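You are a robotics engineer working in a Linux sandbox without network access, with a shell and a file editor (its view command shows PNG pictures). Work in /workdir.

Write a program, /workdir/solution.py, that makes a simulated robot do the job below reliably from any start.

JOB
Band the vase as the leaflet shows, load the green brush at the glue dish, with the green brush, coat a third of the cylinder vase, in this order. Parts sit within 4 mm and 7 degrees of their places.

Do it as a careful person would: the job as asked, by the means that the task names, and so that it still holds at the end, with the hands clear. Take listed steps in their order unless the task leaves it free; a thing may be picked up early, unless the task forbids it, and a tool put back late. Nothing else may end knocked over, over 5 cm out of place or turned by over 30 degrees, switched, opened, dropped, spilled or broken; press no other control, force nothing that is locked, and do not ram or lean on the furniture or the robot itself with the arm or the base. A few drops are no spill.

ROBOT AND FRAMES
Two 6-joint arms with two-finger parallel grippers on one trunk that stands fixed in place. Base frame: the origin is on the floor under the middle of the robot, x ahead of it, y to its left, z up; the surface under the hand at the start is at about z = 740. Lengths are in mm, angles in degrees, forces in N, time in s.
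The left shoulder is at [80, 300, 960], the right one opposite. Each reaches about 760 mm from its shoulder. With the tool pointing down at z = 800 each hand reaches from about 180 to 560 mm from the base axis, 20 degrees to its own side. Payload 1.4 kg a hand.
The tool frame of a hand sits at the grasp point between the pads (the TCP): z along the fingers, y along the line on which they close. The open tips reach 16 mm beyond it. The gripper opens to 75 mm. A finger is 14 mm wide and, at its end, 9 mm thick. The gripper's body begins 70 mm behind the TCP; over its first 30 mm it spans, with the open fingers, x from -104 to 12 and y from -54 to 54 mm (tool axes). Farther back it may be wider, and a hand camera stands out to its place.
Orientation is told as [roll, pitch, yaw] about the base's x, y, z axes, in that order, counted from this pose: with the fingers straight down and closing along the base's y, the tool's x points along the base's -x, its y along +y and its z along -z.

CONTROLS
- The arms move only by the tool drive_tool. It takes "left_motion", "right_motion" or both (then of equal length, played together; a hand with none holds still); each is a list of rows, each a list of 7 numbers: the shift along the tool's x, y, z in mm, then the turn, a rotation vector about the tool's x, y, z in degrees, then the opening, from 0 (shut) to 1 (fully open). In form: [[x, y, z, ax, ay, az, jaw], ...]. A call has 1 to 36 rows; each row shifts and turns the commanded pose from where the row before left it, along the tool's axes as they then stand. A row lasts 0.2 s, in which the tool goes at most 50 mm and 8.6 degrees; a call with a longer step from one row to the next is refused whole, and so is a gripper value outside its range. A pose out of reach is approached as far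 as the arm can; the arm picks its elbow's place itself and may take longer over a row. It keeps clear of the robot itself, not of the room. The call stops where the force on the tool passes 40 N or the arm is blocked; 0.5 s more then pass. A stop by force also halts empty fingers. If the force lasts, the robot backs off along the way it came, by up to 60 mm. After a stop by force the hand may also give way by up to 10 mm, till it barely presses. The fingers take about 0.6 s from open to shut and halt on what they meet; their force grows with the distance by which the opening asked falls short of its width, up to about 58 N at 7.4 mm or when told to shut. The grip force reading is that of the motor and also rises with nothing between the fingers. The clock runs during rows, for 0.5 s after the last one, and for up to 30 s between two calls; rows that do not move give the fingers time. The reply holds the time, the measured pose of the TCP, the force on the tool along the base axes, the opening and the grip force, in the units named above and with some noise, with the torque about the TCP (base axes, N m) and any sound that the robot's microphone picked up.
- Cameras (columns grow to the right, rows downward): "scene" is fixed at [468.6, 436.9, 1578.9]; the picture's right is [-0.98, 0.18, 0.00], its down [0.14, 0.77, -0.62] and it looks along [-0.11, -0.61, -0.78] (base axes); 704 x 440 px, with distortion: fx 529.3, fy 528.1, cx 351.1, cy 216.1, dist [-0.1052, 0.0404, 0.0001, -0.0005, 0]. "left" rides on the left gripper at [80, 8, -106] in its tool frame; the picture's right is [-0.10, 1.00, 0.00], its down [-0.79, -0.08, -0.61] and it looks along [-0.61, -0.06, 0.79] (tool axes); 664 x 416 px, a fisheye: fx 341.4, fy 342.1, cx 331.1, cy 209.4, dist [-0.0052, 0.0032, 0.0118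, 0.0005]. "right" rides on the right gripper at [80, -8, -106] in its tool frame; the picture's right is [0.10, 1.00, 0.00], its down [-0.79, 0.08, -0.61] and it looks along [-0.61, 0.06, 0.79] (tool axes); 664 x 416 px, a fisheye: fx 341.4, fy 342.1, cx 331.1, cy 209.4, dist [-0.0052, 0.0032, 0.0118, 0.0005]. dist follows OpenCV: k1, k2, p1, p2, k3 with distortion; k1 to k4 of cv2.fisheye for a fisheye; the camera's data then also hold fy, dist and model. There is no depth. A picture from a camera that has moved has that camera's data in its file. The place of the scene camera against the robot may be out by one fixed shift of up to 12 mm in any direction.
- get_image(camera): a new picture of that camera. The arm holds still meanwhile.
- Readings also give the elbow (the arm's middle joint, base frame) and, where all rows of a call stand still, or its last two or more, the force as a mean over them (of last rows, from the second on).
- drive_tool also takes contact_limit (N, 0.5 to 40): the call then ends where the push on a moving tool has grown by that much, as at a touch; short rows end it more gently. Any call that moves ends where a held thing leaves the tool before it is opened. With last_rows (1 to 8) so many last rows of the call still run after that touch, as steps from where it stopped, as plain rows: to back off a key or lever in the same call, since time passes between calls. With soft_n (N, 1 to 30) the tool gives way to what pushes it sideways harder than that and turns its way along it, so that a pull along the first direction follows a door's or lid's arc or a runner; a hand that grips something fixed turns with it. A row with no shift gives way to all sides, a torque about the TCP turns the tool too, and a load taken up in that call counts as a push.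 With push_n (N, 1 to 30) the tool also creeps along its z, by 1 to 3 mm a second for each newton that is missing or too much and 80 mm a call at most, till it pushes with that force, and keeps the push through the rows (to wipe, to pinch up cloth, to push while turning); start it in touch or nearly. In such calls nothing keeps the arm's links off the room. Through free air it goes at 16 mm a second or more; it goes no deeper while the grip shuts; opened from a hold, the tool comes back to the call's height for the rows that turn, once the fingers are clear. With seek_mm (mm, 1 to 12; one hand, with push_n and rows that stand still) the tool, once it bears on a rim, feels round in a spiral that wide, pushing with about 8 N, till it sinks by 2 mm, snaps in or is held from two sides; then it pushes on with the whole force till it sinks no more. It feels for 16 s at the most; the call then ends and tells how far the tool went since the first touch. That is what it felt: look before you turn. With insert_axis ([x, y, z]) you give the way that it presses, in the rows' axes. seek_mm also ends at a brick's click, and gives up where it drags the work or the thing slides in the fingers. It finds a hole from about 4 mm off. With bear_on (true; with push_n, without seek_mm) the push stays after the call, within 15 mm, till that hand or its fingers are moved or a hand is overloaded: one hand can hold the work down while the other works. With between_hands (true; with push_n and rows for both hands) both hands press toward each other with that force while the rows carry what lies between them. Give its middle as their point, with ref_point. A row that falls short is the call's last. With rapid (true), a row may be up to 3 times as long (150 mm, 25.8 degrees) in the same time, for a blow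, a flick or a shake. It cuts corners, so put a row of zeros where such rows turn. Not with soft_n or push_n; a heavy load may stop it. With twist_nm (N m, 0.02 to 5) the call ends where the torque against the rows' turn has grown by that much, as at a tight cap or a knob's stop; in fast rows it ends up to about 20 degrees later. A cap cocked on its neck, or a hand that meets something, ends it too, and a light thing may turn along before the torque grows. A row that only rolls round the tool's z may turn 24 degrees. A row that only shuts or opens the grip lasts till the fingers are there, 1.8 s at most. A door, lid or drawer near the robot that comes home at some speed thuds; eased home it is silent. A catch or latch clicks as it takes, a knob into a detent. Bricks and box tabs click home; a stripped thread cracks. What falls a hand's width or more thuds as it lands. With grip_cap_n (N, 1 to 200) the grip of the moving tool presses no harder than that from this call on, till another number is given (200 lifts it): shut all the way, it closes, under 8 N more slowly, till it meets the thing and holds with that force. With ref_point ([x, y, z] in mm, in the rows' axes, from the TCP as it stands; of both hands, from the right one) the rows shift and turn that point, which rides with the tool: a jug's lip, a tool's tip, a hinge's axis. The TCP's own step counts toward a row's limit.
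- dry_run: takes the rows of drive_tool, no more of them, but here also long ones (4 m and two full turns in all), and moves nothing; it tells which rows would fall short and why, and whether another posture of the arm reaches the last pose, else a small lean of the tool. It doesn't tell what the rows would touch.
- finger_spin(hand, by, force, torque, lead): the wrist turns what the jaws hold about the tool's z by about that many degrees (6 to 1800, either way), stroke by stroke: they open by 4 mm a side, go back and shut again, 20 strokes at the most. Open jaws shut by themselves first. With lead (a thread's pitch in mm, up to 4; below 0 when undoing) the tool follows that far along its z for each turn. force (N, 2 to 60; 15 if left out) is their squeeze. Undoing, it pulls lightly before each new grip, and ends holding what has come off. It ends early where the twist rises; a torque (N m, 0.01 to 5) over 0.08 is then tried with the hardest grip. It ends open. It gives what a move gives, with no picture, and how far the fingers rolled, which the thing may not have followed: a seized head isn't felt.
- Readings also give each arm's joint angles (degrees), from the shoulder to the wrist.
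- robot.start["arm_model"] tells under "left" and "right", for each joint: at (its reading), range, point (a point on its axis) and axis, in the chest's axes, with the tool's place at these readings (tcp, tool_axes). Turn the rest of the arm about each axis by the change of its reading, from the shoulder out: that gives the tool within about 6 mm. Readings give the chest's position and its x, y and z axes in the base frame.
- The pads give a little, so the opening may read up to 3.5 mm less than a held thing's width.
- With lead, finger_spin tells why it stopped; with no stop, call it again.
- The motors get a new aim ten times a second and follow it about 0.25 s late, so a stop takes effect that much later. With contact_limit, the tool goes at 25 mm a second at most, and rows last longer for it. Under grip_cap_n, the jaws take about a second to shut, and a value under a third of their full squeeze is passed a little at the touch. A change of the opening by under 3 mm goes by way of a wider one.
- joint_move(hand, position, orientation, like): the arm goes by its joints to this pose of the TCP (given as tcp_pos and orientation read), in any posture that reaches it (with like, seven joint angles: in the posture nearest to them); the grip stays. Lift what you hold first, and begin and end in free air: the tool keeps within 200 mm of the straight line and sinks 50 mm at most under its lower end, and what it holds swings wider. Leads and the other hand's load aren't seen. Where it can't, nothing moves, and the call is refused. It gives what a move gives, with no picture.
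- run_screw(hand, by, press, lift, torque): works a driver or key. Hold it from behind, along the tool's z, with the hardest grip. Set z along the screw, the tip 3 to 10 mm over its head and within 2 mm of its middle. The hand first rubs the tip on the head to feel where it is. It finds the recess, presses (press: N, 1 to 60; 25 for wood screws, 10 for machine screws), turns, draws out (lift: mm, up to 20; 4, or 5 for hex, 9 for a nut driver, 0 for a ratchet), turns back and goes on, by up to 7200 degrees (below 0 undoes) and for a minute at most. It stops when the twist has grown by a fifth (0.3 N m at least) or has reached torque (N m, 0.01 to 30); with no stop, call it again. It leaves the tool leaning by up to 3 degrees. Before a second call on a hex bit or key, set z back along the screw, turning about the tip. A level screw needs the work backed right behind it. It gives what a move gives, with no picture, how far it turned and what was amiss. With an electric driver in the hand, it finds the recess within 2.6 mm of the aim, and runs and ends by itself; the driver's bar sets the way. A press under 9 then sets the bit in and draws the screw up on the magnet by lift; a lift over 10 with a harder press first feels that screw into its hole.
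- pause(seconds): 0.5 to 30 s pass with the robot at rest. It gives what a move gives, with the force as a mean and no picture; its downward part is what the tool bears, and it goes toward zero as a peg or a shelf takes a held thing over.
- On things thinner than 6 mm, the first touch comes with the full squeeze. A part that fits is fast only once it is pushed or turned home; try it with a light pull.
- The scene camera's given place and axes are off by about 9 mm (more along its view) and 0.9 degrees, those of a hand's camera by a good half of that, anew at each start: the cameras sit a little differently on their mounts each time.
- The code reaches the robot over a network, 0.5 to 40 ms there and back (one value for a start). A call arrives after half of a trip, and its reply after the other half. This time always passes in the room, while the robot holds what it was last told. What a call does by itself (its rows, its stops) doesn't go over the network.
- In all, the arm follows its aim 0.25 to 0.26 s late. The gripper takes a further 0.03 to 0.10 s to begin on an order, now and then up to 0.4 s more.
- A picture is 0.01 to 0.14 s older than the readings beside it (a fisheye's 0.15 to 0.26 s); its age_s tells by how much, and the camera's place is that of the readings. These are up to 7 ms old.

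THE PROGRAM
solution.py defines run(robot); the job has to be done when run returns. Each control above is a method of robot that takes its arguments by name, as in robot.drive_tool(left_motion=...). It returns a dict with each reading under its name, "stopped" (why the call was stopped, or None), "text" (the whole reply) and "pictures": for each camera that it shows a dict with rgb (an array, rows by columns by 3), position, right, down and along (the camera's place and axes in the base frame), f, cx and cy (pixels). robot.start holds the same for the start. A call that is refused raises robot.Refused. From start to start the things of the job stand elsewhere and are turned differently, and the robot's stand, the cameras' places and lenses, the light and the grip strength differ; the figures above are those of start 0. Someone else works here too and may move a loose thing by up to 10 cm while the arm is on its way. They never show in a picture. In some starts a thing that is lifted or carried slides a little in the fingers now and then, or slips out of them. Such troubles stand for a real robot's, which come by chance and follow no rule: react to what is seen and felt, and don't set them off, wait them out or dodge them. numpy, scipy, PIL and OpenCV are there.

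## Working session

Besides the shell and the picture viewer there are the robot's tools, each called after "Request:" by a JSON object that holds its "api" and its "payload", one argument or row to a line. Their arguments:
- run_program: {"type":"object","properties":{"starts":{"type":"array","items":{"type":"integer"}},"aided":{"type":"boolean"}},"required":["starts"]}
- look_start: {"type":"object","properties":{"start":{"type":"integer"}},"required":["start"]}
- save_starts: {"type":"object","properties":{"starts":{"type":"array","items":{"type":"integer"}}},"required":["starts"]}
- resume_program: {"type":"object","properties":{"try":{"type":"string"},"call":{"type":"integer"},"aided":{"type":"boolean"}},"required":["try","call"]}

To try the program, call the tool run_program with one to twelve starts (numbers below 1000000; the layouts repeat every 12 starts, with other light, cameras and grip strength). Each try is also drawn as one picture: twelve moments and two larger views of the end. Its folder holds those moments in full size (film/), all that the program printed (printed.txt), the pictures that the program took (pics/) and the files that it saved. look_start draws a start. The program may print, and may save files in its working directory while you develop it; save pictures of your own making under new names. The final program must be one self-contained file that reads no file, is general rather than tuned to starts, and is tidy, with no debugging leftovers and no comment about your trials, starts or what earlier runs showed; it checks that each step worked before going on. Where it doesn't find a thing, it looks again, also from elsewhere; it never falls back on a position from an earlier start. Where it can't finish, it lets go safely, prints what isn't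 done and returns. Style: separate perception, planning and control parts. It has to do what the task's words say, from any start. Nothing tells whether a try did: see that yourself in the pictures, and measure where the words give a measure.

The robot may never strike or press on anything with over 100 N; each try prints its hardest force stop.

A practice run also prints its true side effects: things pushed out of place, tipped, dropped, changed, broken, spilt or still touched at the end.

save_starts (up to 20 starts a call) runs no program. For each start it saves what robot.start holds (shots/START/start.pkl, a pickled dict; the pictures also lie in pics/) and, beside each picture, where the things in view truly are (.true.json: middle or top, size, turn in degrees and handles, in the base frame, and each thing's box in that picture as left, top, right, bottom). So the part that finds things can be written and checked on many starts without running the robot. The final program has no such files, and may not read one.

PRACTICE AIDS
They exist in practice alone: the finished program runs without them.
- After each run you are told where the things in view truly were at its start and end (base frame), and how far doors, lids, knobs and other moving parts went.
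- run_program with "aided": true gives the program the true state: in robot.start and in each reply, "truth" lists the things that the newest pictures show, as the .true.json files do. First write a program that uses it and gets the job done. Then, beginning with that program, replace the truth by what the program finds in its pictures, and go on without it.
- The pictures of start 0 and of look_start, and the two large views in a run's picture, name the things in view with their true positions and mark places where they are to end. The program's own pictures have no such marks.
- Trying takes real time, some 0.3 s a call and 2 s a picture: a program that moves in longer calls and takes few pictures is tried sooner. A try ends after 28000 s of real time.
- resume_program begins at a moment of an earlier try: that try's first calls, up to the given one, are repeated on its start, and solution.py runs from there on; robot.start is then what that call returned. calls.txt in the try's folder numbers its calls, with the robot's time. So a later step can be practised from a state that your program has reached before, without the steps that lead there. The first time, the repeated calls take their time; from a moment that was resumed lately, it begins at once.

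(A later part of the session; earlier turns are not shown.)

```bash
cd /workdir; cat tools/lg.sh; tools/lg.sh 038_start88 225 292 220
```

```text
#!/bin/bash
# lg.sh RUN from to [width] : log lines of calls from..to without the match lines
awk -v a=$2 -v b=$3 '$1>=a && $1<=b' /workdir/runs/$1*/log.txt | grep -v "state saved" | { if [ -z "$ALL" ]; then grep -v "^ *[0-9]* *[0-9.]* *\. "; else cat; fi; } | cut -c1-${4:-230}
 225  517.6   look left V81 glas:[416.0, -247.0, 780.0]t0 cyli:[416.0, -247.0, 870.0]t0 gree:[489.0, -1.0, 878.0]t114
 225  517.6   in_hand (V81) brush <436.4,27.3,893.8 t68.5 y97> <-12.6,0.5,65.7 t85.0 y179> (1.50 1.00 0.00 1.50 3.00 2.00) = <-12.9,0.2,65.7 t85.0 y180>
 227  521.7     (board not matched)
 227  521.7   look right V82
 227  521.7   in_hand (V82) brush <436.4,27.2,894.1 t68.6 y97> <-12.9,0.2,65.7 t85.0 y180> (3.00 0.30 5.00 0.30 4.00 1.00) = <-13.1,0.7,66.4 t88.4 y178> cpu2.0
 227  521.7   RAW [156.74 163.13 169.57] [239. 228. 213.]
 227  521.7   bristle_tint = 0.08
 228  527.6   go right <275.0,-320.0,985.0 t0.0 y180> = None err [ 1.5   1.14 -1.04  0.07 -0.58 -0.26] q [ -4.  -4. 108.  74.  90.  -3.]
 229  527.6   look left V83 glas:[416.0, -247.0, 780.0]t0 cyli:[416.0, -247.0, 870.0]t0 gree:[489.0, -1.0, 879.0]t114
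 229  527.6   in_hand (V83) brush <436.7,27.2,894.3 t68.6 y97> <-13.1,0.7,66.4 t88.4 y178> (1.50 1.00 0.00 1.50 3.00 2.00) = <-11.7,0.4,66.3 t88.3 y179>
 229  527.6  examine = 0.08
 229  527.6  refill Coat 0.08 = True {share:0.00 sweeps:0 harder:0.00 to_do:() unreckoned:() strokes_left:10 dipped:False dry:-0.80 full:0.08 spent:None}
 229  527.6 > brush_stripe
 229  527.6  plan_sweep = (0.00 12.00 24.00 36.00 48.00 60.00 72.00 84.00) cpu2.7
 230  534.4  go left <499.0,-37.8,950.7 t72.1 y64> = None err [ 1.27  1.28  1.23  0.25 -0.29  0.33] q [-22.  44.  70.  29. 158.  55.]
 231  534.4  look left V84 glas:[416.0, -247.0, 780.0]t0 cyli:[416.0, -247.0, 870.0]t0 gree:[485.0, -99.0, 941.0]t91
 231  534.4  confirm (V84) vase [4.  4.  3.  0.5 0.5 0. ] = True <419.3,-247.7,799.3 t1.0 y-0>
 231  534.4  in_hand (V84) brush <500.3,-36.5,951.9 t71.9 y64> <-11.7,0.4,66.3 t88.3 y179> (1.50 1.00 0.00 1.50 3.00 2.00) = <-10.5,1.5,66.3 t88.7 y176>
 232  538.0  slide left (<481.5,-78.0,944.4 t72.1 y63> <466.6,-78.8,944.4 t72.1 y63>) 40 = None err [ 2.19  0.04  3.31 -0.28 -0.77  0.26] q [-28.  40.  80.  13. 154.  44.]
 232  538.0  PRESS 0.00 -14 8 120.00 sunk 1.65 z 123.57 az 359.39
 233  541.4  slide left (<462.9,-77.0,866.6 t72.1 y63>) 40 = None err [ 6.54 -1.47  6.98 -0.76 -1.75  0.51] q [-28.  47.  88.  -2. 154.  44.]
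 233  541.4  PRESS 0.00 -14 8 42.00 sunk 0.44 z 50.39 az 359.50
 234  544.0  slide left (<482.2,-76.8,866.4 t72.1 y63> <497.7,-32.3,872.7 t72.1 y63>) 70 = None err [-0.59  0.03 -1.53 -0.11  0.2  -0.2 ] q [-22.  51.  78.  17. 159.  57.]
 234  544.0 > brush_stripe
 235  546.2  go left <478.6,-20.1,950.6 t72.2 y51> = None err [ 0.56  0.05  4.72 -0.51 -0.52 -0.37] q [-22.  33.  91.  11. 155.  52.]
 236  546.2  look left V85 glas:[416.0, -247.0, 780.0]t0 cyli:[415.0, -248.0, 870.0]t0 gree:[468.0, -82.0, 945.0]t97
 236  546.2  confirm (V85) vase [4.  4.  3.  0.5 0.5 0. ] = False None
 236  546.2 PRINT Setback in 'coat a third of the vase': the vase is not where it was.
 236  546.2 > recover
 238  548.4  > back_out left
 239  551.5  > back_out right
 239  551.5 > locate
 240  558.0  go left <275.0,320.0,985.0 t0.0 y180> = None err [-2.44 -0.55 -2.26  0.16 -0.06 -0.05] q [  4.  -2. 108.  77.  89.   3.]
 242  560.3  look right V86
 243  562.7  go right <275.0,-320.0,985.0 t0.0 y180> = None err [ 0.96 -0.58 -2.06  0.07 -0.34 -0.37] q [ -4.  -4. 109.  74.  90.  -4.]
 244  562.7  look scene V87
 244  562.7   search = (M(<421.7,-253.4,749.1 t3.3 y0> s0.45 n300) M(<419.0,-254.8,749.3 t1.4 y-0> s0.44 n300) M(<420.0,-255.9,746.6 t2.3 y-0> s0.36 n300) M(<730.2,-558.9,741.5 t2.5 y-0> s0.21 n300)) cpu1.4
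 244  562.7   search = (M(<401.5,-351.4,737.6 t2.9 y-0> s0.29 n240) M(<404.2,-327.3,739.7 t1.2 y0> s0.27 n240) M(<394.8,-323.7,743.8 t10.5 y1> s0.24 n240) M(<397.6,-359.1,739.2 t4.6 y0> s0.22 n240)) cpu1.5
 244  562.7   search = (M(<582.5,-408.1,757.8 t89.8 y139> s0.29 n206) M(<574.0,-399.0,768.8 t89.2 y147> s0.27 n206) M(<406.1,-275.6,772.2 t66.8 y-95> s0.26 n206) M(<451.4,-363.5,745.2 t19.5 y-70> s0.20 n240)) cpu6.7
 244  562.7   search = (M(<441.8,-248.8,752.9 t7.6 y-0> s0.26 n224) M(<401.2,-334.9,744.7 t1.8 y-0> s0.23 n224) M(<442.7,-255.0,750.5 t17.6 y1> s0.22 n224) M(<640.5,70.2,743.6 t5.0 y-0> s0.19 n199)) cpu1.3
 244  562.7   search = (M(<745.2,-523.0,734.0 t11.0 y-0> s0.26 n224) M(<446.3,-249.5,750.1 t3.6 y-0> s0.24 n224) M(<637.4,60.7,736.0 t5.8 y-0> s0.22 n205) M(<401.4,-244.0,746.1 t11.3 y0> s0.18 n208)) cpu1.5
 244  562.7   confirm (V86 V87) pedestal = True <418.8,-254.4,749.0 t0.7 y0>
 244  562.7   check_seat (V86 V87) vase 0.42 = True <418.3,-253.9,799.0 t0.7 y0>
 244  562.7   check_seat (V86 V87) wide band 0.42 = False None cpu1.6
 244  562.7   check_seat (V86 V87) lipped band 0.42 = False None
 244  562.7  find (V86 V87) (pedestal vase wide band lipped band) = None {leaflet:<529.9,-258.5,740.0 t0.0 y-135> glue dish:<627.1,33.0,739.6 t0.2 y158> pedestal:<418.8,-254.4,749.0 t0.7 y0> vase:<418.3,-253.9,799.0 t0.7
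 246  580.1  look right V88
 248  582.4  look right V89
 249  584.8  go right <275.0,-320.0,985.0 t0.0 y180> = None err [ 1.81 -0.82  0.39 -0.05 -0.13 -0.2 ] q [ -4.  -3. 108.  75.  90.  -4.]
 251  588.4  look left V90
 253  591.2  look left V91
 254  594.3  go left <275.0,320.0,985.0 t0.0 y180> = None err [ 0.15  2.24 -0.53  0.48  0.31  0.04] q [  5.  -1. 107.  78.  89.   3.]
 255  594.3  look scene V92
 255  594.3   search = (M(<443.4,-249.8,755.1 t0.7 y0> s0.20 n687) M(<616.5,-1.8,745.8 t11.7 y0> s0.19 n588) M(<401.0,-334.3,745.8 t3.0 y-0> s0.19 n676) M(<644.0,64.4,747.6 t8.7 y0> s0.18 n574)) cpu6.0
 255  594.3   search = (M(<439.1,-248.5,748.4 t15.1 y-2> s0.21 n702) M(<639.9,61.3,731.5 t4.4 y-0> s0.21 n599) M(<402.6,-240.0,749.9 t12.6 y0> s0.15 n739) M(<444.3,-263.1,747.0 t3.6 y-1> s0.14 n657)) cpu5.9
 255  594.3   check_seat (V86 V87 V88 V89 V90 V91 V92) wide band 0.42 = False None cpu5.9
 255  594.3   check_seat (V86 V87 V88 V89 V90 V91 V92) lipped band 0.42 = True <417.1,-252.7,931.0 t0.7 y0> cpu1.4
 255  594.3  find (V86 V87 V88 V89 V90 V91 V92) (wide band lipped band) = None {leaflet:<529.9,-258.5,740.0 t0.0 y-135> glue dish:<627.1,33.0,739.6 t0.2 y158> pedestal:<418.8,-254.4,749.0 t0.7 y0> vase:<418.3,-253.9,799.
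 257  617.2  look left V93
 259  620.4  look left V94
 260  623.9  go left <275.0,320.0,985.0 t0.0 y180> = None err [-2.03  0.36  2.37  0.2   0.27 -0.02] q [  4.  -2. 106.  79.  89.   3.]
 262  626.4  look right V95
 263  629.0  go right <275.0,-320.0,985.0 t0.0 y180> = None err [-0.45  1.54  0.36  0.1  -0.16  0.45] q [ -3.  -4. 108.  75.  90.  -4.]
 264  629.0  look scene V96
 264  629.0   search = (M(<616.3,-1.3,747.1 t9.1 y0> s0.19 n1037) M(<399.9,-334.2,745.4 t5.0 y0> s0.19 n1052) M(<443.5,-250.2,754.9 t1.4 y-0> s0.18 n1090) M(<635.2,65.5,744.5 t8.2 y-0> s0.17 n1003)) cpu9.5
 264  629.0   check_seat (V86 V87 V88 V89 V90 V91 V92 V93) wide band 0.42 = False None cpu8.6
 264  629.0  find (V86 V87 V88 V89 V90 V91 V92 V93) (wide band) = None {leaflet:<529.9,-258.5,740.0 t0.0 y-135> glue dish:<627.1,33.0,739.6 t0.2 y158> pedestal:<418.8,-254.4,749.0 t0.7 y0> vase:<418.3,-253.9,799.0 t0.7 y
 266  651.7  look right V97
 267  656.5  go right <275.0,-320.0,985.0 t0.0 y180> = None err [ 0.23  0.49  1.17 -0.1   0.14 -0.09] q [ -4.  -4. 108.  75.  90.  -4.]
 269  660.6  look left V98
 270  664.9  go left <275.0,320.0,985.0 t0.0 y180> = None err [-0.79  3.02  0.82  0.21  0.76  0.22] q [  5.  -1. 106.  79.  89.   3.]
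 271  664.9  look scene V99
 271  664.9   search = (M(<399.9,-334.1,745.5 t5.0 y-0> s0.19 n1298) M(<438.8,-254.5,746.8 t17.4 y-3> s0.19 n1414) M(<617.2,1.5,748.9 t10.5 y0> s0.19 n1321) M(<643.8,64.5,748.8 t11.3 y1> s0.19 n1254)) cpu8.6
 271  664.9   check_seat (V86 V87 V88 V89 V90 V91 V92 V93) wide band 0.42 = False None cpu7.5
 271  664.9  find (V86 V87 V88 V89 V90 V91 V92 V93) (wide band) = None {leaflet:<529.9,-258.5,740.0 t0.0 y-135> glue dish:<627.1,33.0,739.6 t0.2 y158> pedestal:<418.8,-254.4,749.0 t0.7 y0> vase:<418.3,-253.9,799.0 t0.7 y
 271  664.9 PRINT Setback in 'find the things': the wide band cannot be found.
 271  664.9 > recover
 273  683.8  > back_out left
 273  683.8  > back_out right
 273  683.8 > locate
 275  687.8  look left V100
 276  691.5  go left <275.0,320.0,985.0 t0.0 y180> = None err [ 2.06  0.11  0.58  0.33  0.04 -0.07] q [  4.  -1. 106.  78.  89.   3.]
 278  693.9  look right V101
 279  696.5  go right <275.0,-320.0,985.0 t0.0 y180> = None err [ 0.83 -0.79  1.85 -0.18 -0.45 -0.19] q [ -4.  -4. 108.  75.  90.  -4.]
 280  696.5  look scene V102
 280  696.5   search = (M(<732.3,-464.8,737.6 t13.0 y0> s0.21 n316) M(<706.6,-446.0,742.1 t11.3 y0> s0.20 n336) M(<641.0,69.2,749.0 t5.1 y0> s0.20 n344) M(<740.3,-460.6,734.4 t4.3 y0> s0.18 n336)) cpu2.1
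 280  696.5   check_seat (V100 V101 V102) wide band 0.42 = False None cpu2.2
 280  696.5  find (V100 V101 V102) (wide band) = None {leaflet:<529.9,-258.5,740.0 t0.0 y-135> glue dish:<627.1,33.0,739.6 t0.2 y158> pedestal:<418.8,-254.4,749.0 t0.7 y0> vase:<418.3,-253.9,799.0 t0.7 y0> lipped band:<4
 282  703.6  look right V103
 284  705.9  look right V104
 285  708.3  go right <275.0,-320.0,985.0 t0.0 y180> = None err [-0.48  0.26  0.81 -0.2  -0.19  0.2 ] q [ -4.  -4. 108.  75.  91.  -4.]
 287  711.7  look left V105
 289  714.5  look left V106
 290  717.5   STOP stopped in row 12 (left hand): the held thing left the tool; the commanded pose is now the measured one
 290  717.5   SOUND (heard: thud, thud)
 291  718.3 PRINT Setback in 'find the things': the left arm stopped: stopped in row 12 (left hand): the held thing left the tool; the commanded pose is now the measured one.
 291  718.3 > recover
```

View /workdir/runs/038_start88/film.png

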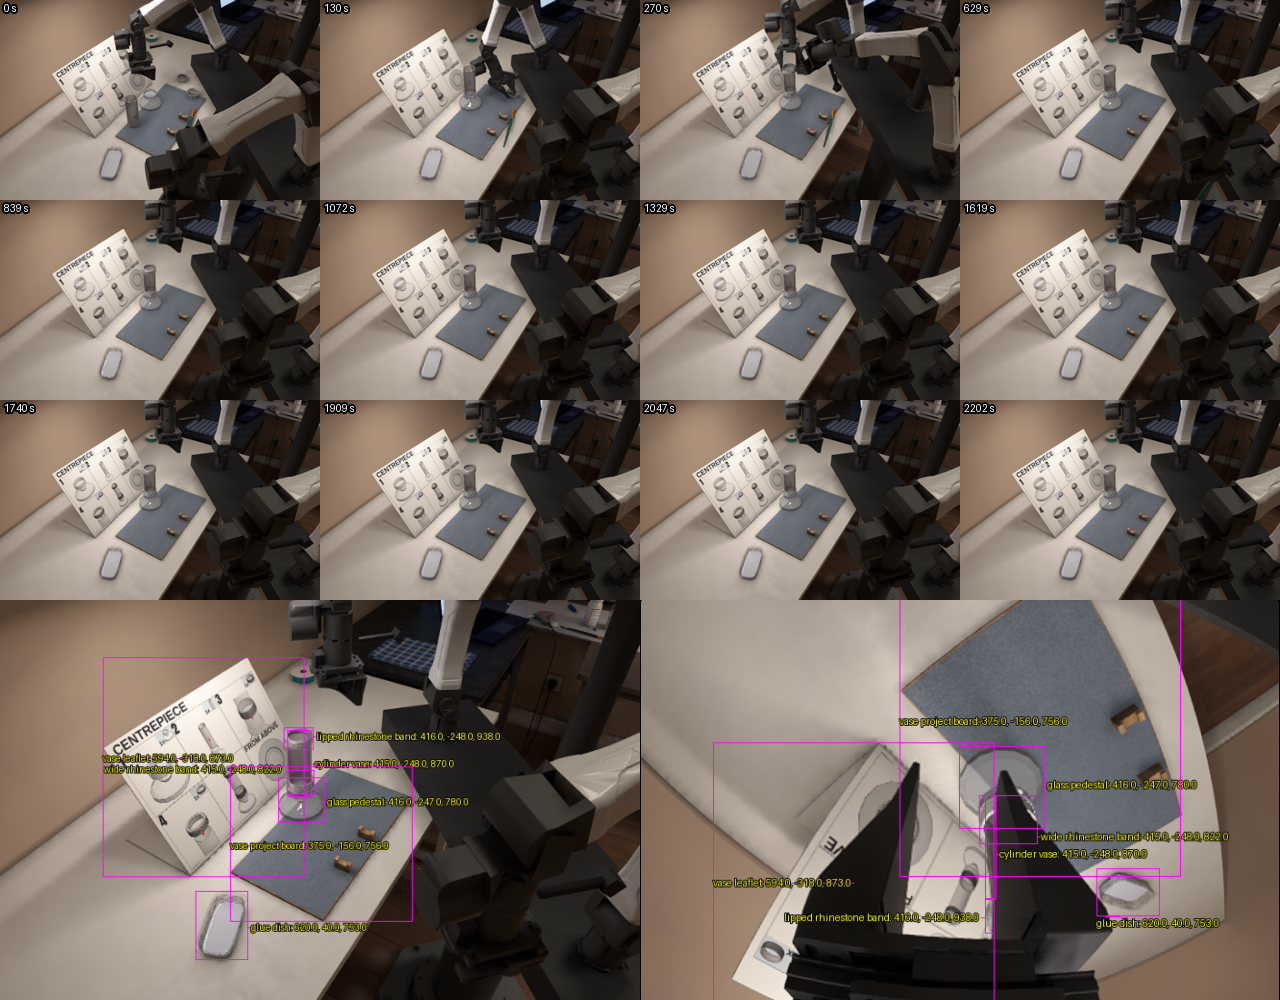

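```bash
cd /workdir; for s in 84 85 86 87 88 89 90 91 92 93 94 95; do echo "== $s"; grep -B1 "confirm (V[0-9]*) vase \[4" runs/038_start$s/log.txt | grep "^ *[0-9]* *[0-9.]* *\. " | sed -E 's/.* s([0-9.]+) n([0-9]+).*/\1/' | tr '\n' ' '; echo; done; ALL=1 tools/lg.sh 038_start88 231 236 250
```

```text
== 84

== 85

== 86

== 87

== 88

== 89

== 90

== 91

== 92

== 93

== 94

== 95

 231  534.4  look left V84 glas:[416.0, -247.0, 780.0]t0 cyli:[416.0, -247.0, 870.0]t0 gree:[485.0, -99.0, 941.0]t91
 231  534.4  confirm (V84) vase [4.  4.  3.  0.5 0.5 0. ] = True <419.3,-247.7,799.3 t1.0 y-0>
 231  534.4   . (V84) brush M(<490.7,-102.1,941.3 t84.3 y-99> s0.57 n52)
 231  534.4   . (V84) brush M(<488.2,-99.9,969.1 t84.3 y-101> s0.06 n11)
 231  534.4   . (V84) brush M(<489.5,-102.7,947.7 t85.6 y-100> s0.35 n50)
 231  534.4   . (V84) brush M(<492.9,-98.9,928.2 t85.2 y-98> s0.23 n60)
 231  534.4   . (V84) brush M(<492.9,-93.1,916.4 t85.0 y-98> s0.18 n65)
 231  534.4   . (V84) brush M(<488.3,-102.4,944.1 t39.7 y-100> s0.52 n47)
 231  534.4   . (V84) brush M(<488.7,-102.2,942.7 t53.8 y-100> s0.49 n50)
 231  534.4   . (V84) brush M(<490.3,-102.6,943.8 t70.3 y-99> s0.64 n46)
 231  534.4   . (V84) brush M(<491.1,-101.6,939.0 t82.5 y-100> s0.60 n52)
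 231  534.4   . (V84) brush M(<488.8,-102.0,941.8 t67.5 y-100> s0.58 n52)
 231  534.4   . (V84) brush M(<488.6,-102.2,943.1 t52.4 y-100> s0.58 n46)
 231  534.4  in_hand (V84) brush <500.3,-36.5,951.9 t71.9 y64> <-11.7,0.4,66.3 t88.3 y179> (1.50 1.00 0.00 1.50 3.00 2.00) = <-10.5,1.5,66.3 t88.7 y176>
 232  538.0  slide left (<481.5,-78.0,944.4 t72.1 y63> <466.6,-78.8,944.4 t72.1 y63>) 40 = None err [ 2.19  0.04  3.31 -0.28 -0.77  0.26] q [-28.  40.  80.  13. 154.  44.]
 232  538.0  PRESS 0.00 -14 8 120.00 sunk 1.65 z 123.57 az 359.39
 233  541.4  slide left (<462.9,-77.0,866.6 t72.1 y63>) 40 = None err [ 6.54 -1.47  6.98 -0.76 -1.75  0.51] q [-28.  47.  88.  -2. 154.  44.]
 233  541.4  PRESS 0.00 -14 8 42.00 sunk 0.44 z 50.39 az 359.50
 234  544.0  slide left (<482.2,-76.8,866.4 t72.1 y63> <497.7,-32.3,872.7 t72.1 y63>) 70 = None err [-0.59  0.03 -1.53 -0.11  0.2  -0.2 ] q [-22.  51.  78.  17. 159.  57.]
 234  544.0 > brush_stripe
 235  546.2  go left <478.6,-20.1,950.6 t72.2 y51> = None err [ 0.56  0.05  4.72 -0.51 -0.52 -0.37] q [-22.  33.  91.  11. 155.  52.]
 236  546.2  look left V85 glas:[416.0, -247.0, 780.0]t0 cyli:[415.0, -248.0, 870.0]t0 gree:[468.0, -82.0, 945.0]t97
 236  546.2  confirm (V85) vase [4.  4.  3.  0.5 0.5 0. ] = False None
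 236  546.2 PRINT Setback in 'coat a third of the vase': the vase is not where it was.
 236  546.2 > recover
```

```bash
cd /workdir; cat src/36_search.py src/30_view.py
```

```text
# ======================================================================================
# Perception: searching for things
# ======================================================================================

AREA_LOW, AREA_HIGH = np.array([100.0, -560.0]), np.array([900.0, 560.0])


def level_grid(low, high, spacing, z):
    """Points on a level, by rows of y and columns of x."""
    xs, ys = np.meshgrid(np.arange(low[0], high[0], spacing), np.arange(low[1], high[1], spacing))
    return np.stack([xs, ys, np.full(xs.shape, z)], axis=-1)


def find_board(views):
    """Roughly the board's pose, with its y away from the robot."""
    spacing = 4.0
    grid = level_grid(AREA_LOW, AREA_HIGH, spacing, BOARD_Z)
    evidence = np.zeros(grid.shape[:2], np.float32)
    for view in views:
        pixels = view.project(grid)
        light, blue, green = np.moveaxis(view.sample(view.colour, pixels), -1, 0)
        felt = (blue > 0.16 * light) & (light > 0.22) & (np.abs(green) < 0.1 * light)
        evidence += (felt - 0.6 * (light > 0.7) * ~felt) * view.sees(grid, pixels)
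    offsets = level_grid((-232, -232), (233, 233), spacing, 0)
    best, board = -np.inf, None
    for yaw in np.arange(-180, 0, 1.5):
        inside = np.clip((BOARD_HALF - np.abs(local(flat_pose(0, 0, 0, yaw), offsets)[..., :2])).min(-1) / spacing, 0, 1)
        scores = cv2.filter2D(np.clip(evidence, -1, 1), -1, (inside / inside.sum()).astype(np.float32), borderType=cv2.BORDER_CONSTANT)
        if scores.max() > best:
            best, board = scores.max(), flat_pose(*grid.reshape(-1, 3)[scores.argmax()], yaw)
    return board


USUAL_EYE = np.array([220.0, 0.0, 300.0])


def frames_of(rotations, positions):
    frames = np.zeros(np.shape(positions)[:-1] + (4, 4)) + np.eye(4)
    frames[..., :3, :3], frames[..., :3, 3] = rotations, positions
    return frames


def turns(vectors):
    return Rotation.from_rotvec(vectors, degrees=True).as_matrix()


def beyond_board(board, places):
    """How far places lie outside the board, and which way."""
    on_board = local(board, places)[..., :2]
    beyond = (on_board - np.clip(on_board, -BOARD_HALF, BOARD_HALF)) @ board[:3, :2].T
    return np.linalg.norm(beyond, axis=-1), unit(beyond)


def on_ground(board, places):
    return np.c_[places[:, :2], np.where(beyond_board(board, places)[0] > 0, TABLE_Z, BOARD_Z)]


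def standing(board, places, radius):
    """Poses of a round thing that stands at these places: on the board, on the table, or aslant on the board's edge."""
    gap, outward = beyond_board(board, places)
    slope = np.arcsin((BOARD_Z - TABLE_Z) / (radius + gap)) * ((gap > 0) & (gap < radius))
    height = np.where(gap > 0, TABLE_Z + radius * np.sin(slope), BOARD_Z)
    return frames_of(turns(np.cross(Z, outward) * slope[:, None] / RAD), np.c_[places[:, :2], height])


def lying(places, yaws):
    """Level poses at all these places with all these headings."""
    return frames_of(turns(np.outer(yaws, Z)), np.repeat(places[:, None], len(yaws), axis=1)).reshape(-1, 4, 4)


def toppled(board, leaflet):
    """Poses of the vase lying flat or leaning on the leaflet."""
    ground = on_ground(board, level_grid(AREA_LOW, AREA_HIGH, 10.0, TABLE_Z).reshape(-1, 3))
    poses = [lying(ground, np.arange(0, 360, 15)) @ pose(turn(90 * Y), (-VASE.height / 2, 0, VASE.radius))]
    if leaflet is not None:
        bases = lying(ground[np.abs(local(leaflet, ground)[:, 1] + 50) < 75], heading(leaflet[:3, 1]) + np.arange(-60, 61, 12))
        for tilt in range(20, 76, 7):
            leaning = bases @ pose(turn(tilt * Y), VASE.radius * math.sin(tilt * RAD) * Z)
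            rim = local(leaflet @ LEAFLET_SHEET, (leaning @ (0, 0, VASE.height, 1))[:, :3])
            poses.append(leaning[(np.abs(rim[:, 2] - 18) < 16) & (np.abs(rim[:, 0]) < LEAFLET_HALF_WIDTH + 20)])
    return np.concatenate(poses)


def most_coloured(views, places, colour, count):
    """The places that show most of a colour, in the views that see them."""
    total, seen = np.zeros(len(places)), np.zeros(len(places))
    for view in views:
        pixels = view.project(places)
        visible = view.sees(places, pixels)
        total += visible * colour(*view.sample(view.colour, pixels).T)
        seen += visible
    return places[np.argsort(-total / (seen + 0.7))[:count]]


def rough_scores(views, kind, frames, count, reach):
    """For many poses of a thing, how much better than chance some of its outline points find an edge within reach."""
    outline = kind.shape(USUAL_EYE)
    outline = outline.only(np.linspace(0, len(outline.points) - 1, min(count, len(outline.points))).astype(int))
    scores = np.zeros(len(frames))
    for view, first in itertools.product(views, range(0, len(frames), 4000)):
        batch = frames[first:first + 4000]
        rotations, origins = batch[:, :3, :3], batch[:, :3, 3]
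        if kind.radius:
            axes = rotations[:, :, 2]
            across = unit(np.cross(axes, view.eye - origins))
            rotations = np.stack([np.cross(across, axes), across, axes], axis=-1)
        points, tangents, outward = (part @ np.swapaxes(rotations, 1, 2) for part in (outline.points, outline.tangents, outline.outward))
        points = points + origins[:, None]
        pixels = view.project(points)
        visible = view.sees(points, pixels)
        along = unit(view.project((points + tangents)[visible]) - pixels[visible])
        facing = np.sign(dot(np.cross(tangents[visible], points[visible] - view.eye), outward[visible]))
        normals = along[:, ::-1] * [1, -1] * facing[:, None]
        which = np.nonzero(visible)
        strength = np.max([view.edge_strength(pixels[visible] + offset * normals, normals, outline.change[which[1]].astype(np.float32))
                           for offset in np.arange(-reach, reach + 1, 2)], axis=0)
        sureness = strength ** 2 / (strength ** 2 + outline.contrast[which[1]] ** 2)
        scores[first:first + 4000] += np.bincount(which[0], sureness - CHANCE_SUPPORT, len(batch))
    return scores


def search(views, kind, frames, spread, count=4):
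    """Matches of a thing near the few of these poses that the pictures bear out best, the best first."""
    frames = frames[np.argsort(-rough_scores(views, kind, frames, 16, 2))[:300]]
    steps = np.random.default_rng(0).normal(0, np.multiply(spread, 0.6), (6, len(frames), 6)).reshape(-1, 6)
    frames = np.tile(frames, (6, 1, 1))
    frames = frames_of(turns(steps[:, 3:]) @ frames[:, :3, :3], frames[:, :3, 3] + steps[:, :3])
    frames = frames[np.argsort(-rough_scores(views, kind, frames, 64, 1))]
    matches = []
    while len(frames) and len(matches) < count:
        matches.append(align(views, kind.shape, frames[0], spread, 150))
        long_axis = 2 if kind.radius else 0
        alike = (np.linalg.norm(frames[:, :3, 3] - frames[0, :3, 3], axis=1) < 14) & (frames[:, :3, long_axis] @ frames[0, :3, long_axis] > 0.9)
        frames = frames[~alike]
    return sorted(matches, key=lambda match: -match.merit)


def likely_poses(views, kind, board, leaflet):
    """Poses in which a thing may rest, and how far its true pose may be from the nearest of them."""
    places = level_grid(AREA_LOW, AREA_HIGH, 5.0, TABLE_Z).reshape(-1, 3)
    if leaflet is not None:
        places = places[np.any(np.abs(local(leaflet, places)[:, :2] - (0, 95)) > (LEAFLET_HALF_WIDTH, 95), axis=1)]
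    if kind is LEAFLET:
        places = carry(board, level_grid((-160, 105), (160, 235), 6.0, TABLE_Z - BOARD_Z).reshape(-1, 3))
        return lying(places, heading(board[:3, 0]) + np.arange(-15, 16, 2)), (4, 4, 1, 0.3, 0.3, 1.2)
    if kind is DISH:
        places = on_ground(board, places) + GLUE_LEVEL * Z
        places = most_coloured(views, places, lambda light, blue, green: light * (abs(blue - 0.085 * light) < 0.045 * light), 900)
        return lying(places - GLUE_LEVEL * Z, np.arange(0, 180, 7.5)), (3, 3, 1, 0.3, 0.3, 4)
    if kind is BRUSH:
        places = np.vstack([places + (dx, dx, z) for dx in (0, 2.5) for z in (6, 14, 22, 31)])
        places = most_coloured(views, places, lambda light, blue, green: np.minimum(green, 0.06), 400)
        return lying(places, np.arange(0, 360, 4)), (4, 4, 4, 5, 5, 2.5)
    slant = 200 / (kind.radius + kind.height)
    return standing(board, places, kind.radius), (3, 3, 2, slant, slant, 0)



# ======================================================================================
# Perception: pictures and outlines
# ======================================================================================

OPPONENT = np.array([[0.33, 0.45, 0.22], [-0.9, 0.0, 0.9], [-0.5, 1.0, -0.5]], np.float32)
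ANY, BRIGHTER, BLUER, GREENER = np.zeros(3), X, Y, Z
PIXEL_SPREAD, CHANCE_SUPPORT = 1.0, 0.2


class View:
    """One picture, with its camera's lens and pose and the gradients that outlines are matched to."""

    def __init__(self, picture):
        left, _, right = np.linalg.svd(np.column_stack([picture["right"], picture["down"], picture["along"]]))
        self.given = pose(left @ right, picture["position"])
        self.pose, self.posture = self.given, None
        self.focal = np.array([picture["f"], picture.get("fy", picture["f"])])
        self.centre = np.array([picture["cx"], picture["cy"]])
        self.lens = np.r_[picture.get("dist", []), np.zeros(5)]
        self.fisheye = picture.get("model") == "fisheye"
        rgb = np.asarray(picture["rgb"], np.float32)
        self.height, self.width = rgb.shape[:2]
        brightness = rgb.min(axis=2)
        low, high = np.percentile(brightness, [86, 98])
        bright = rgb[(brightness >= low) & (brightness <= high)]
        unclipped = bright[bright.max(axis=1) < 252]
        self.white = np.maximum(np.median(unclipped if len(unclipped) > 500 else bright, axis=0), 20)
        self.rgb = cv2.GaussianBlur(rgb / self.white, (0, 0), 0.5)
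        self.colour = self.rgb @ OPPONENT.T
        self.colour[..., 1:] = cv2.GaussianBlur(self.colour[..., 1:], (0, 0), 0.9)
        gain = 1 / (8 * np.sqrt(np.maximum(cv2.blur(self.colour[..., 0], (7, 7)), 0.15)))[..., None]
        self.dx = cv2.Sobel(self.colour, cv2.CV_32F, 1, 0) * gain
        self.dy = cv2.Sobel(self.colour, cv2.CV_32F, 0, 1) * gain
        self.free = np.zeros((self.height, self.width), np.uint8)
        self.free[2:-2, 2:-2] = 1
        self.open_to = np.full((self.height, self.width), 9999, np.float32)

    @property
    def eye(self):
        return self.pose[:3, 3]

    def project(self, points):
        """Pixels of points in the base frame; points out of the lens's field go far outside."""
        p = local(self.pose, points)
        across = np.hypot(p[..., 0], p[..., 1]) + 1e-9
        angle = np.arctan2(across, p[..., 2])
        k = self.lens
        if self.fisheye:
            a = np.minimum(angle, 1.35) ** 2
            plane = p[..., :2] * (angle * (1 + a * (k[0] + a * (k[1] + a * (k[2] + a * k[3])))) / across)[..., None]
        else:
            plane = p[..., :2] * (np.tan(np.minimum(angle, 1.1)) / across)[..., None]
            x, y = plane[..., 0], plane[..., 1]
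            r = x * x + y * y
            skew = np.stack([2 * k[2] * x * y + k[3] * (r + 2 * x * x), k[2] * (r + 2 * y * y) + 2 * k[3] * x * y], -1)
            r = np.minimum(r, 1.0)
            plane = plane * (1 + r * (k[0] + r * (k[1] + r * k[4])))[..., None] + skew
        return plane * self.focal + self.centre

    def rays(self, pixels):
        """Unit directions, in the base frame, in which these pixels look."""
        plane = (np.asarray(pixels, float) - self.centre) / self.focal
        bent = np.linalg.norm(plane, axis=-1) + 1e-9
        true, k = bent, self.lens
        for _ in range(8):
            a = true * true
            true = bent / (1 + a * (k[0] + a * (k[1] + (a * (k[2] + a * k[3]) if self.fisheye else a * k[4]))))
        angle = true if self.fisheye else np.arctan(true)
        ray = np.concatenate([plane * (np.sin(angle) / bent)[..., None], np.cos(angle)[..., None]], -1)
        return ray @ self.pose[:3, :3].T

    def on_level(self, pixels, z):
        rays = self.rays(pixels)
        return self.eye + rays * ((z - self.eye[2]) / np.minimum(rays[..., 2], -1e-3))[..., None]

    def sample(self, image, pixels, smooth=True):
        """Values of an image of this view at pixels of any shape; zero outside of it."""
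        flat = np.asarray(pixels, np.float32).reshape(-1, 2)
        count = len(flat)
        grid = np.zeros((count // 1024 + 1, 1024, 2), np.float32)
        grid.reshape(-1, 2)[:count] = flat
        values = cv2.remap(image, grid, None, cv2.INTER_LINEAR if smooth else cv2.INTER_NEAREST)
        return values.reshape(grid.size // 2, -1)[:count].reshape(np.shape(pixels)[:-1] + image.shape[2:])

    def sees(self, points, pixels=None):
        pixels = self.project(points) if pixels is None else pixels
        offsets = points - self.eye
        return self.sample(self.open_to * self.free, pixels, smooth=False) ** 2 > dot(offsets, offsets)

    def hide(self, points, margin=2):
        """Mark what a convex body covers as not to be looked at."""
        pixels = np.clip(self.project(points), -2000, 2000)
        hull = cv2.convexHull(np.round(pixels).astype(np.int32))
        cv2.fillConvexPoly(self.free, hull, 0)
        cv2.polylines(self.free, [hull], True, 0, 2 * margin + 1)

    def hide_behind_balls(self, balls):
        """Mark what lies behind some balls (x, y, z, radius) as not in sight."""
        seen = local(self.pose, balls[:, :3])
        distances = np.linalg.norm(seen, axis=1)
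        radii = 1.15 * self.focal[0] * balls[:, 3] / (distances if self.fisheye else seen[:, 2]) + 1
        pixels = self.project(balls[:, :3])
        for k in np.argsort(-distances):
            if seen[k, 2] > balls[k, 3]:
                cv2.circle(self.open_to, np.round(pixels[k]).astype(int).tolist(), round(radii[k]), float(distances[k]), -1)

    def hide_behind_boxes(self, boxes):
        """Mark what lies behind some boxes as not in sight."""
        rays = self.rays(np.mgrid[1.5:self.width:4, 1.5:self.height:4].T)
        for box in boxes:
            origin, ways = local(box.frame, self.eye), rays @ box.frame[:3, :3] + 1e-9
            walls = np.array([-box.half - origin, box.half - origin])[:, None, None] / ways
            entering, leaving = walls.min(0).max(-1), walls.max(0).min(-1)
            distances = np.where((entering > 0) & (entering < leaving), entering, 9999).astype(np.float32)
            self.open_to = np.minimum(self.open_to, cv2.resize(distances, self.free.shape[::-1], interpolation=cv2.INTER_NEAREST))

    def edge_strength(self, pixels, normals, change):
        """How much of an edge lies across the normals: of the given change of colour, or of any if that is zero."""
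        dx, dy = self.sample(self.dx, pixels), self.sample(self.dy, pixels)
        nx, ny = normals[..., :1].astype(np.float32), normals[..., 1:].astype(np.float32)
        across, along = dx * nx + dy * ny, dy * nx - dx * ny
        any_change = np.sqrt(dot(across, across)) - 0.7 * np.sqrt(dot(along, along))
        this_change = dot(across, change) - 0.7 * np.abs(dot(along, change))
        strength = np.where(change.any(axis=-1), this_change, any_change)
        return np.maximum(strength, 0) * self.sample(self.free, pixels, smooth=False)


@dataclass
class Outline:
    """Points on a thing's visible edges, in its own frame.

    `change` is how the colour changes toward the side that `outward` points to, and `contrast` is
    the edge strength from which an edge counts as half sure."""
    points: np.ndarray
    tangents: np.ndarray
    outward: np.ndarray
    change: np.ndarray
    contrast: np.ndarray

    @staticmethod
    def of(points, tangents, outward, change=ANY, contrast=0.015, keep=True):
        count = len(points)
        parts = [np.broadcast_to(v, (count, 3)) for v in (points, tangents, outward, change)]
        parts.append(np.broadcast_to(contrast, count))
        return Outline(*(part[np.broadcast_to(keep, count)] for part in parts))

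    @staticmethod
    def line(a, b, count, outward, **style):
        share = (np.arange(count)[:, None] + 0.5) / count
        a, b = np.asarray(a, float), np.asarray(b, float)
        return Outline.of(a + (b - a) * share, unit(b - a), outward, **style)

    @staticmethod
    def join(outlines):
        return Outline(*(np.concatenate(parts) for parts in zip(*(vars(o).values() for o in outlines))))

    def only(self, keep):
        return Outline(*(part[keep] for part in vars(self).values()))

    def at(self, frame):
        rotation = frame[:3, :3].T
        return replace(self, points=carry(frame, self.points), tangents=self.tangents @ rotation, outward=self.outward @ rotation)

    def in_view(self, view, frame):
        """The points' places, their pixels, and the picture's outward normals there."""
        points = carry(frame, self.points)
        pixels = view.project(points)
        along = unit(view.project(points + 0.5 * self.tangents @ frame[:3, :3].T) - pixels)
        normals = np.stack([along[:, 1], -along[:, 0]], axis=1)
        beyond = view.project(points + 0.5 * self.outward @ frame[:3, :3].T) - pixels
        return points, pixels, normals * np.where((beyond * normals).sum(1) < 0, -1, 1)[:, None]


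@dataclass
class Match:
    """A pose fitted to pictures: `support` is the share of the seen outline that met an edge."""
    pose: np.ndarray
    support: float = 0.0
    seen: int = 0
    information: np.ndarray = field(default_factory=lambda: np.zeros((6, 6)))

    @property
    def evidence(self):
        """How many more outline points met an edge than would by chance; it ranks rival poses of one thing."""
        return (self.support - CHANCE_SUPPORT) * self.seen

    @property
    def merit(self):
        """How far the match stands out from chance."""
        return self.evidence / math.sqrt(self.seen + 1e-9)

    def outdoes(self, other):
        return self.evidence > 1.1 * max(other.evidence, 0) + 1.5

    def covariance_at(self, point, prior):
        """How uncertain the fit leaves a point of the thing."""
        about = transport(self.pose[:3, 3], point)[:3]
        return about @ np.linalg.solve(np.eye(6) + prior @ self.information / PIXEL_SPREAD ** 2, prior) @ about.T


def edges_near(view, outline, frame, covariance, peaks=5):
    """For each outline point: its pixel shift per step of the frame, and the edges along its normal."""
    points, pixels, normals = outline.in_view(view, frame)
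    slope = np.stack([((view.project(points + 0.2 * axis) - pixels) * normals).sum(1) for axis in (X, Y, Z)], 1) / 0.2
    jacobian = np.c_[slope, np.cross(points - frame[:3, 3], slope) * RAD]
    visible = view.sees(points, pixels)
    jacobian, pixels, normals, outline = jacobian[visible], pixels[visible], normals[visible], outline.only(visible)
    if not visible.any():
        return jacobian, np.zeros((0, peaks)), np.zeros((0, peaks))
    reach = np.clip(2.5 * np.sqrt(np.einsum("ni,ij,nj->n", jacobian, covariance, jacobian)) + 2, 3, 60)
    offsets = np.arange(-math.ceil(reach.max()), math.ceil(reach.max()) + 0.5)
    probes = pixels[:, None] + offsets[:, None] * normals[:, None]
    tangents = normals[:, None, ::-1] * [1, -1]
    profile = sum(view.edge_strength(probes + side * tangents, normals[:, None], outline.change[:, None])
                  for side in (-1, 0, 1)) / 3
    before, here, after = profile[:, :-2], profile[:, 1:-1], profile[:, 2:]
    places = offsets[1:-1] + 0.5 * (before - after) / np.minimum(before - 2 * here + after, -1e-9)
    crest = (here >= before) & (here > after) & (np.abs(offsets[1:-1]) <= reach[:, None])
    sureness = crest * here ** 2 / (here ** 2 + outline.contrast[:, None] ** 2)
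    best = np.argsort(-sureness, axis=1)[:, :peaks]
    sureness = np.take_along_axis(sureness, best, 1)
    return jacobian, np.where(sureness > 0, np.take_along_axis(places, best, 1), 0), sureness


def best_step(jacobian, places, sureness, mean, covariance, tries):
    """The step, near `mean`, that lays most outline points on edges. Also gives each point's weight."""
    precision = np.linalg.inv(covariance)
    draws = np.random.default_rng(0).standard_normal((tries, 6)) @ np.linalg.cholesky(covariance).T
    steps = np.vstack([np.zeros(6), mean, mean + draws])
    spread = float(np.sqrt(np.einsum("ni,ij,nj->n", jacobian, covariance, jacobian).mean()))
    widths = np.geomspace(max(spread / 3, 1.0) if tries else 1.0, 0.6, 7)
    for width, kept in zip(widths, (60, 30, 15, 8, 4, 2, 1)):
        for _ in range(2):
            gaps = places - (steps @ jacobian.T)[..., None]
            votes = sureness * np.exp(-0.5 * np.minimum((gaps / width) ** 2, 40))
            pick = votes.argmax(2)[..., None]
            weights = np.take_along_axis(votes, pick, 2)[..., 0]
            cost = 0.5 * np.einsum("ki,ij,kj->k", steps - mean, precision, steps - mean)
            order = np.argsort(cost - weights.sum(1))[:kept]
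            weights, aims = weights[order], places[np.arange(len(places)), pick[order, :, 0]]
            normal = np.einsum("kn,ni,nj->kij", weights / width ** 2, jacobian, jacobian, optimize=True) + precision
            right = (weights * aims / width ** 2) @ jacobian + precision @ mean
            steps = np.linalg.solve(normal, right[..., None])[..., 0]
    return steps[0], weights[0]


def align(views, shape, guess, spread, tries=300):
    """Fit a shape's pose to the edges in some views.

    shape(eye) gives the Outline as seen from a point in the shape's frame. spread is the guess's
    uncertainty: six standard deviations or their covariance."""
    covariance = np.diag(np.square(spread)) if np.ndim(spread) == 1 else spread
    covariance = covariance + 1e-6 * np.eye(6)
    match = Match(guess)
    for scale, draws in ((1.0, tries), (0.1, tries // 3), (0.0, 0)):
        frame = match.pose
        found = [edges_near(v, shape(local(frame, v.eye)), frame, covariance * scale) for v in views]
        jacobian, places, sureness = (np.concatenate(part) for part in zip(*found))
        if len(jacobian) < 8:
            return Match(guess)
        step, weights = best_step(jacobian, places, sureness, difference(guess, frame), covariance, draws)
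        match = Match(nudged(frame, step), float(weights.mean()), len(weights), (jacobian.T * weights) @ jacobian)
    return match



def spread_about(pivot, spread, frame):
    """Covariance of a frame that shifts and turns with these standard deviations in a pivot's frame."""
    about = transport(pivot[:3, 3], frame[:3, 3]) @ np.kron(np.eye(2), pivot[:3, :3])
    return about @ np.diag(np.square(spread)) @ about.T
```

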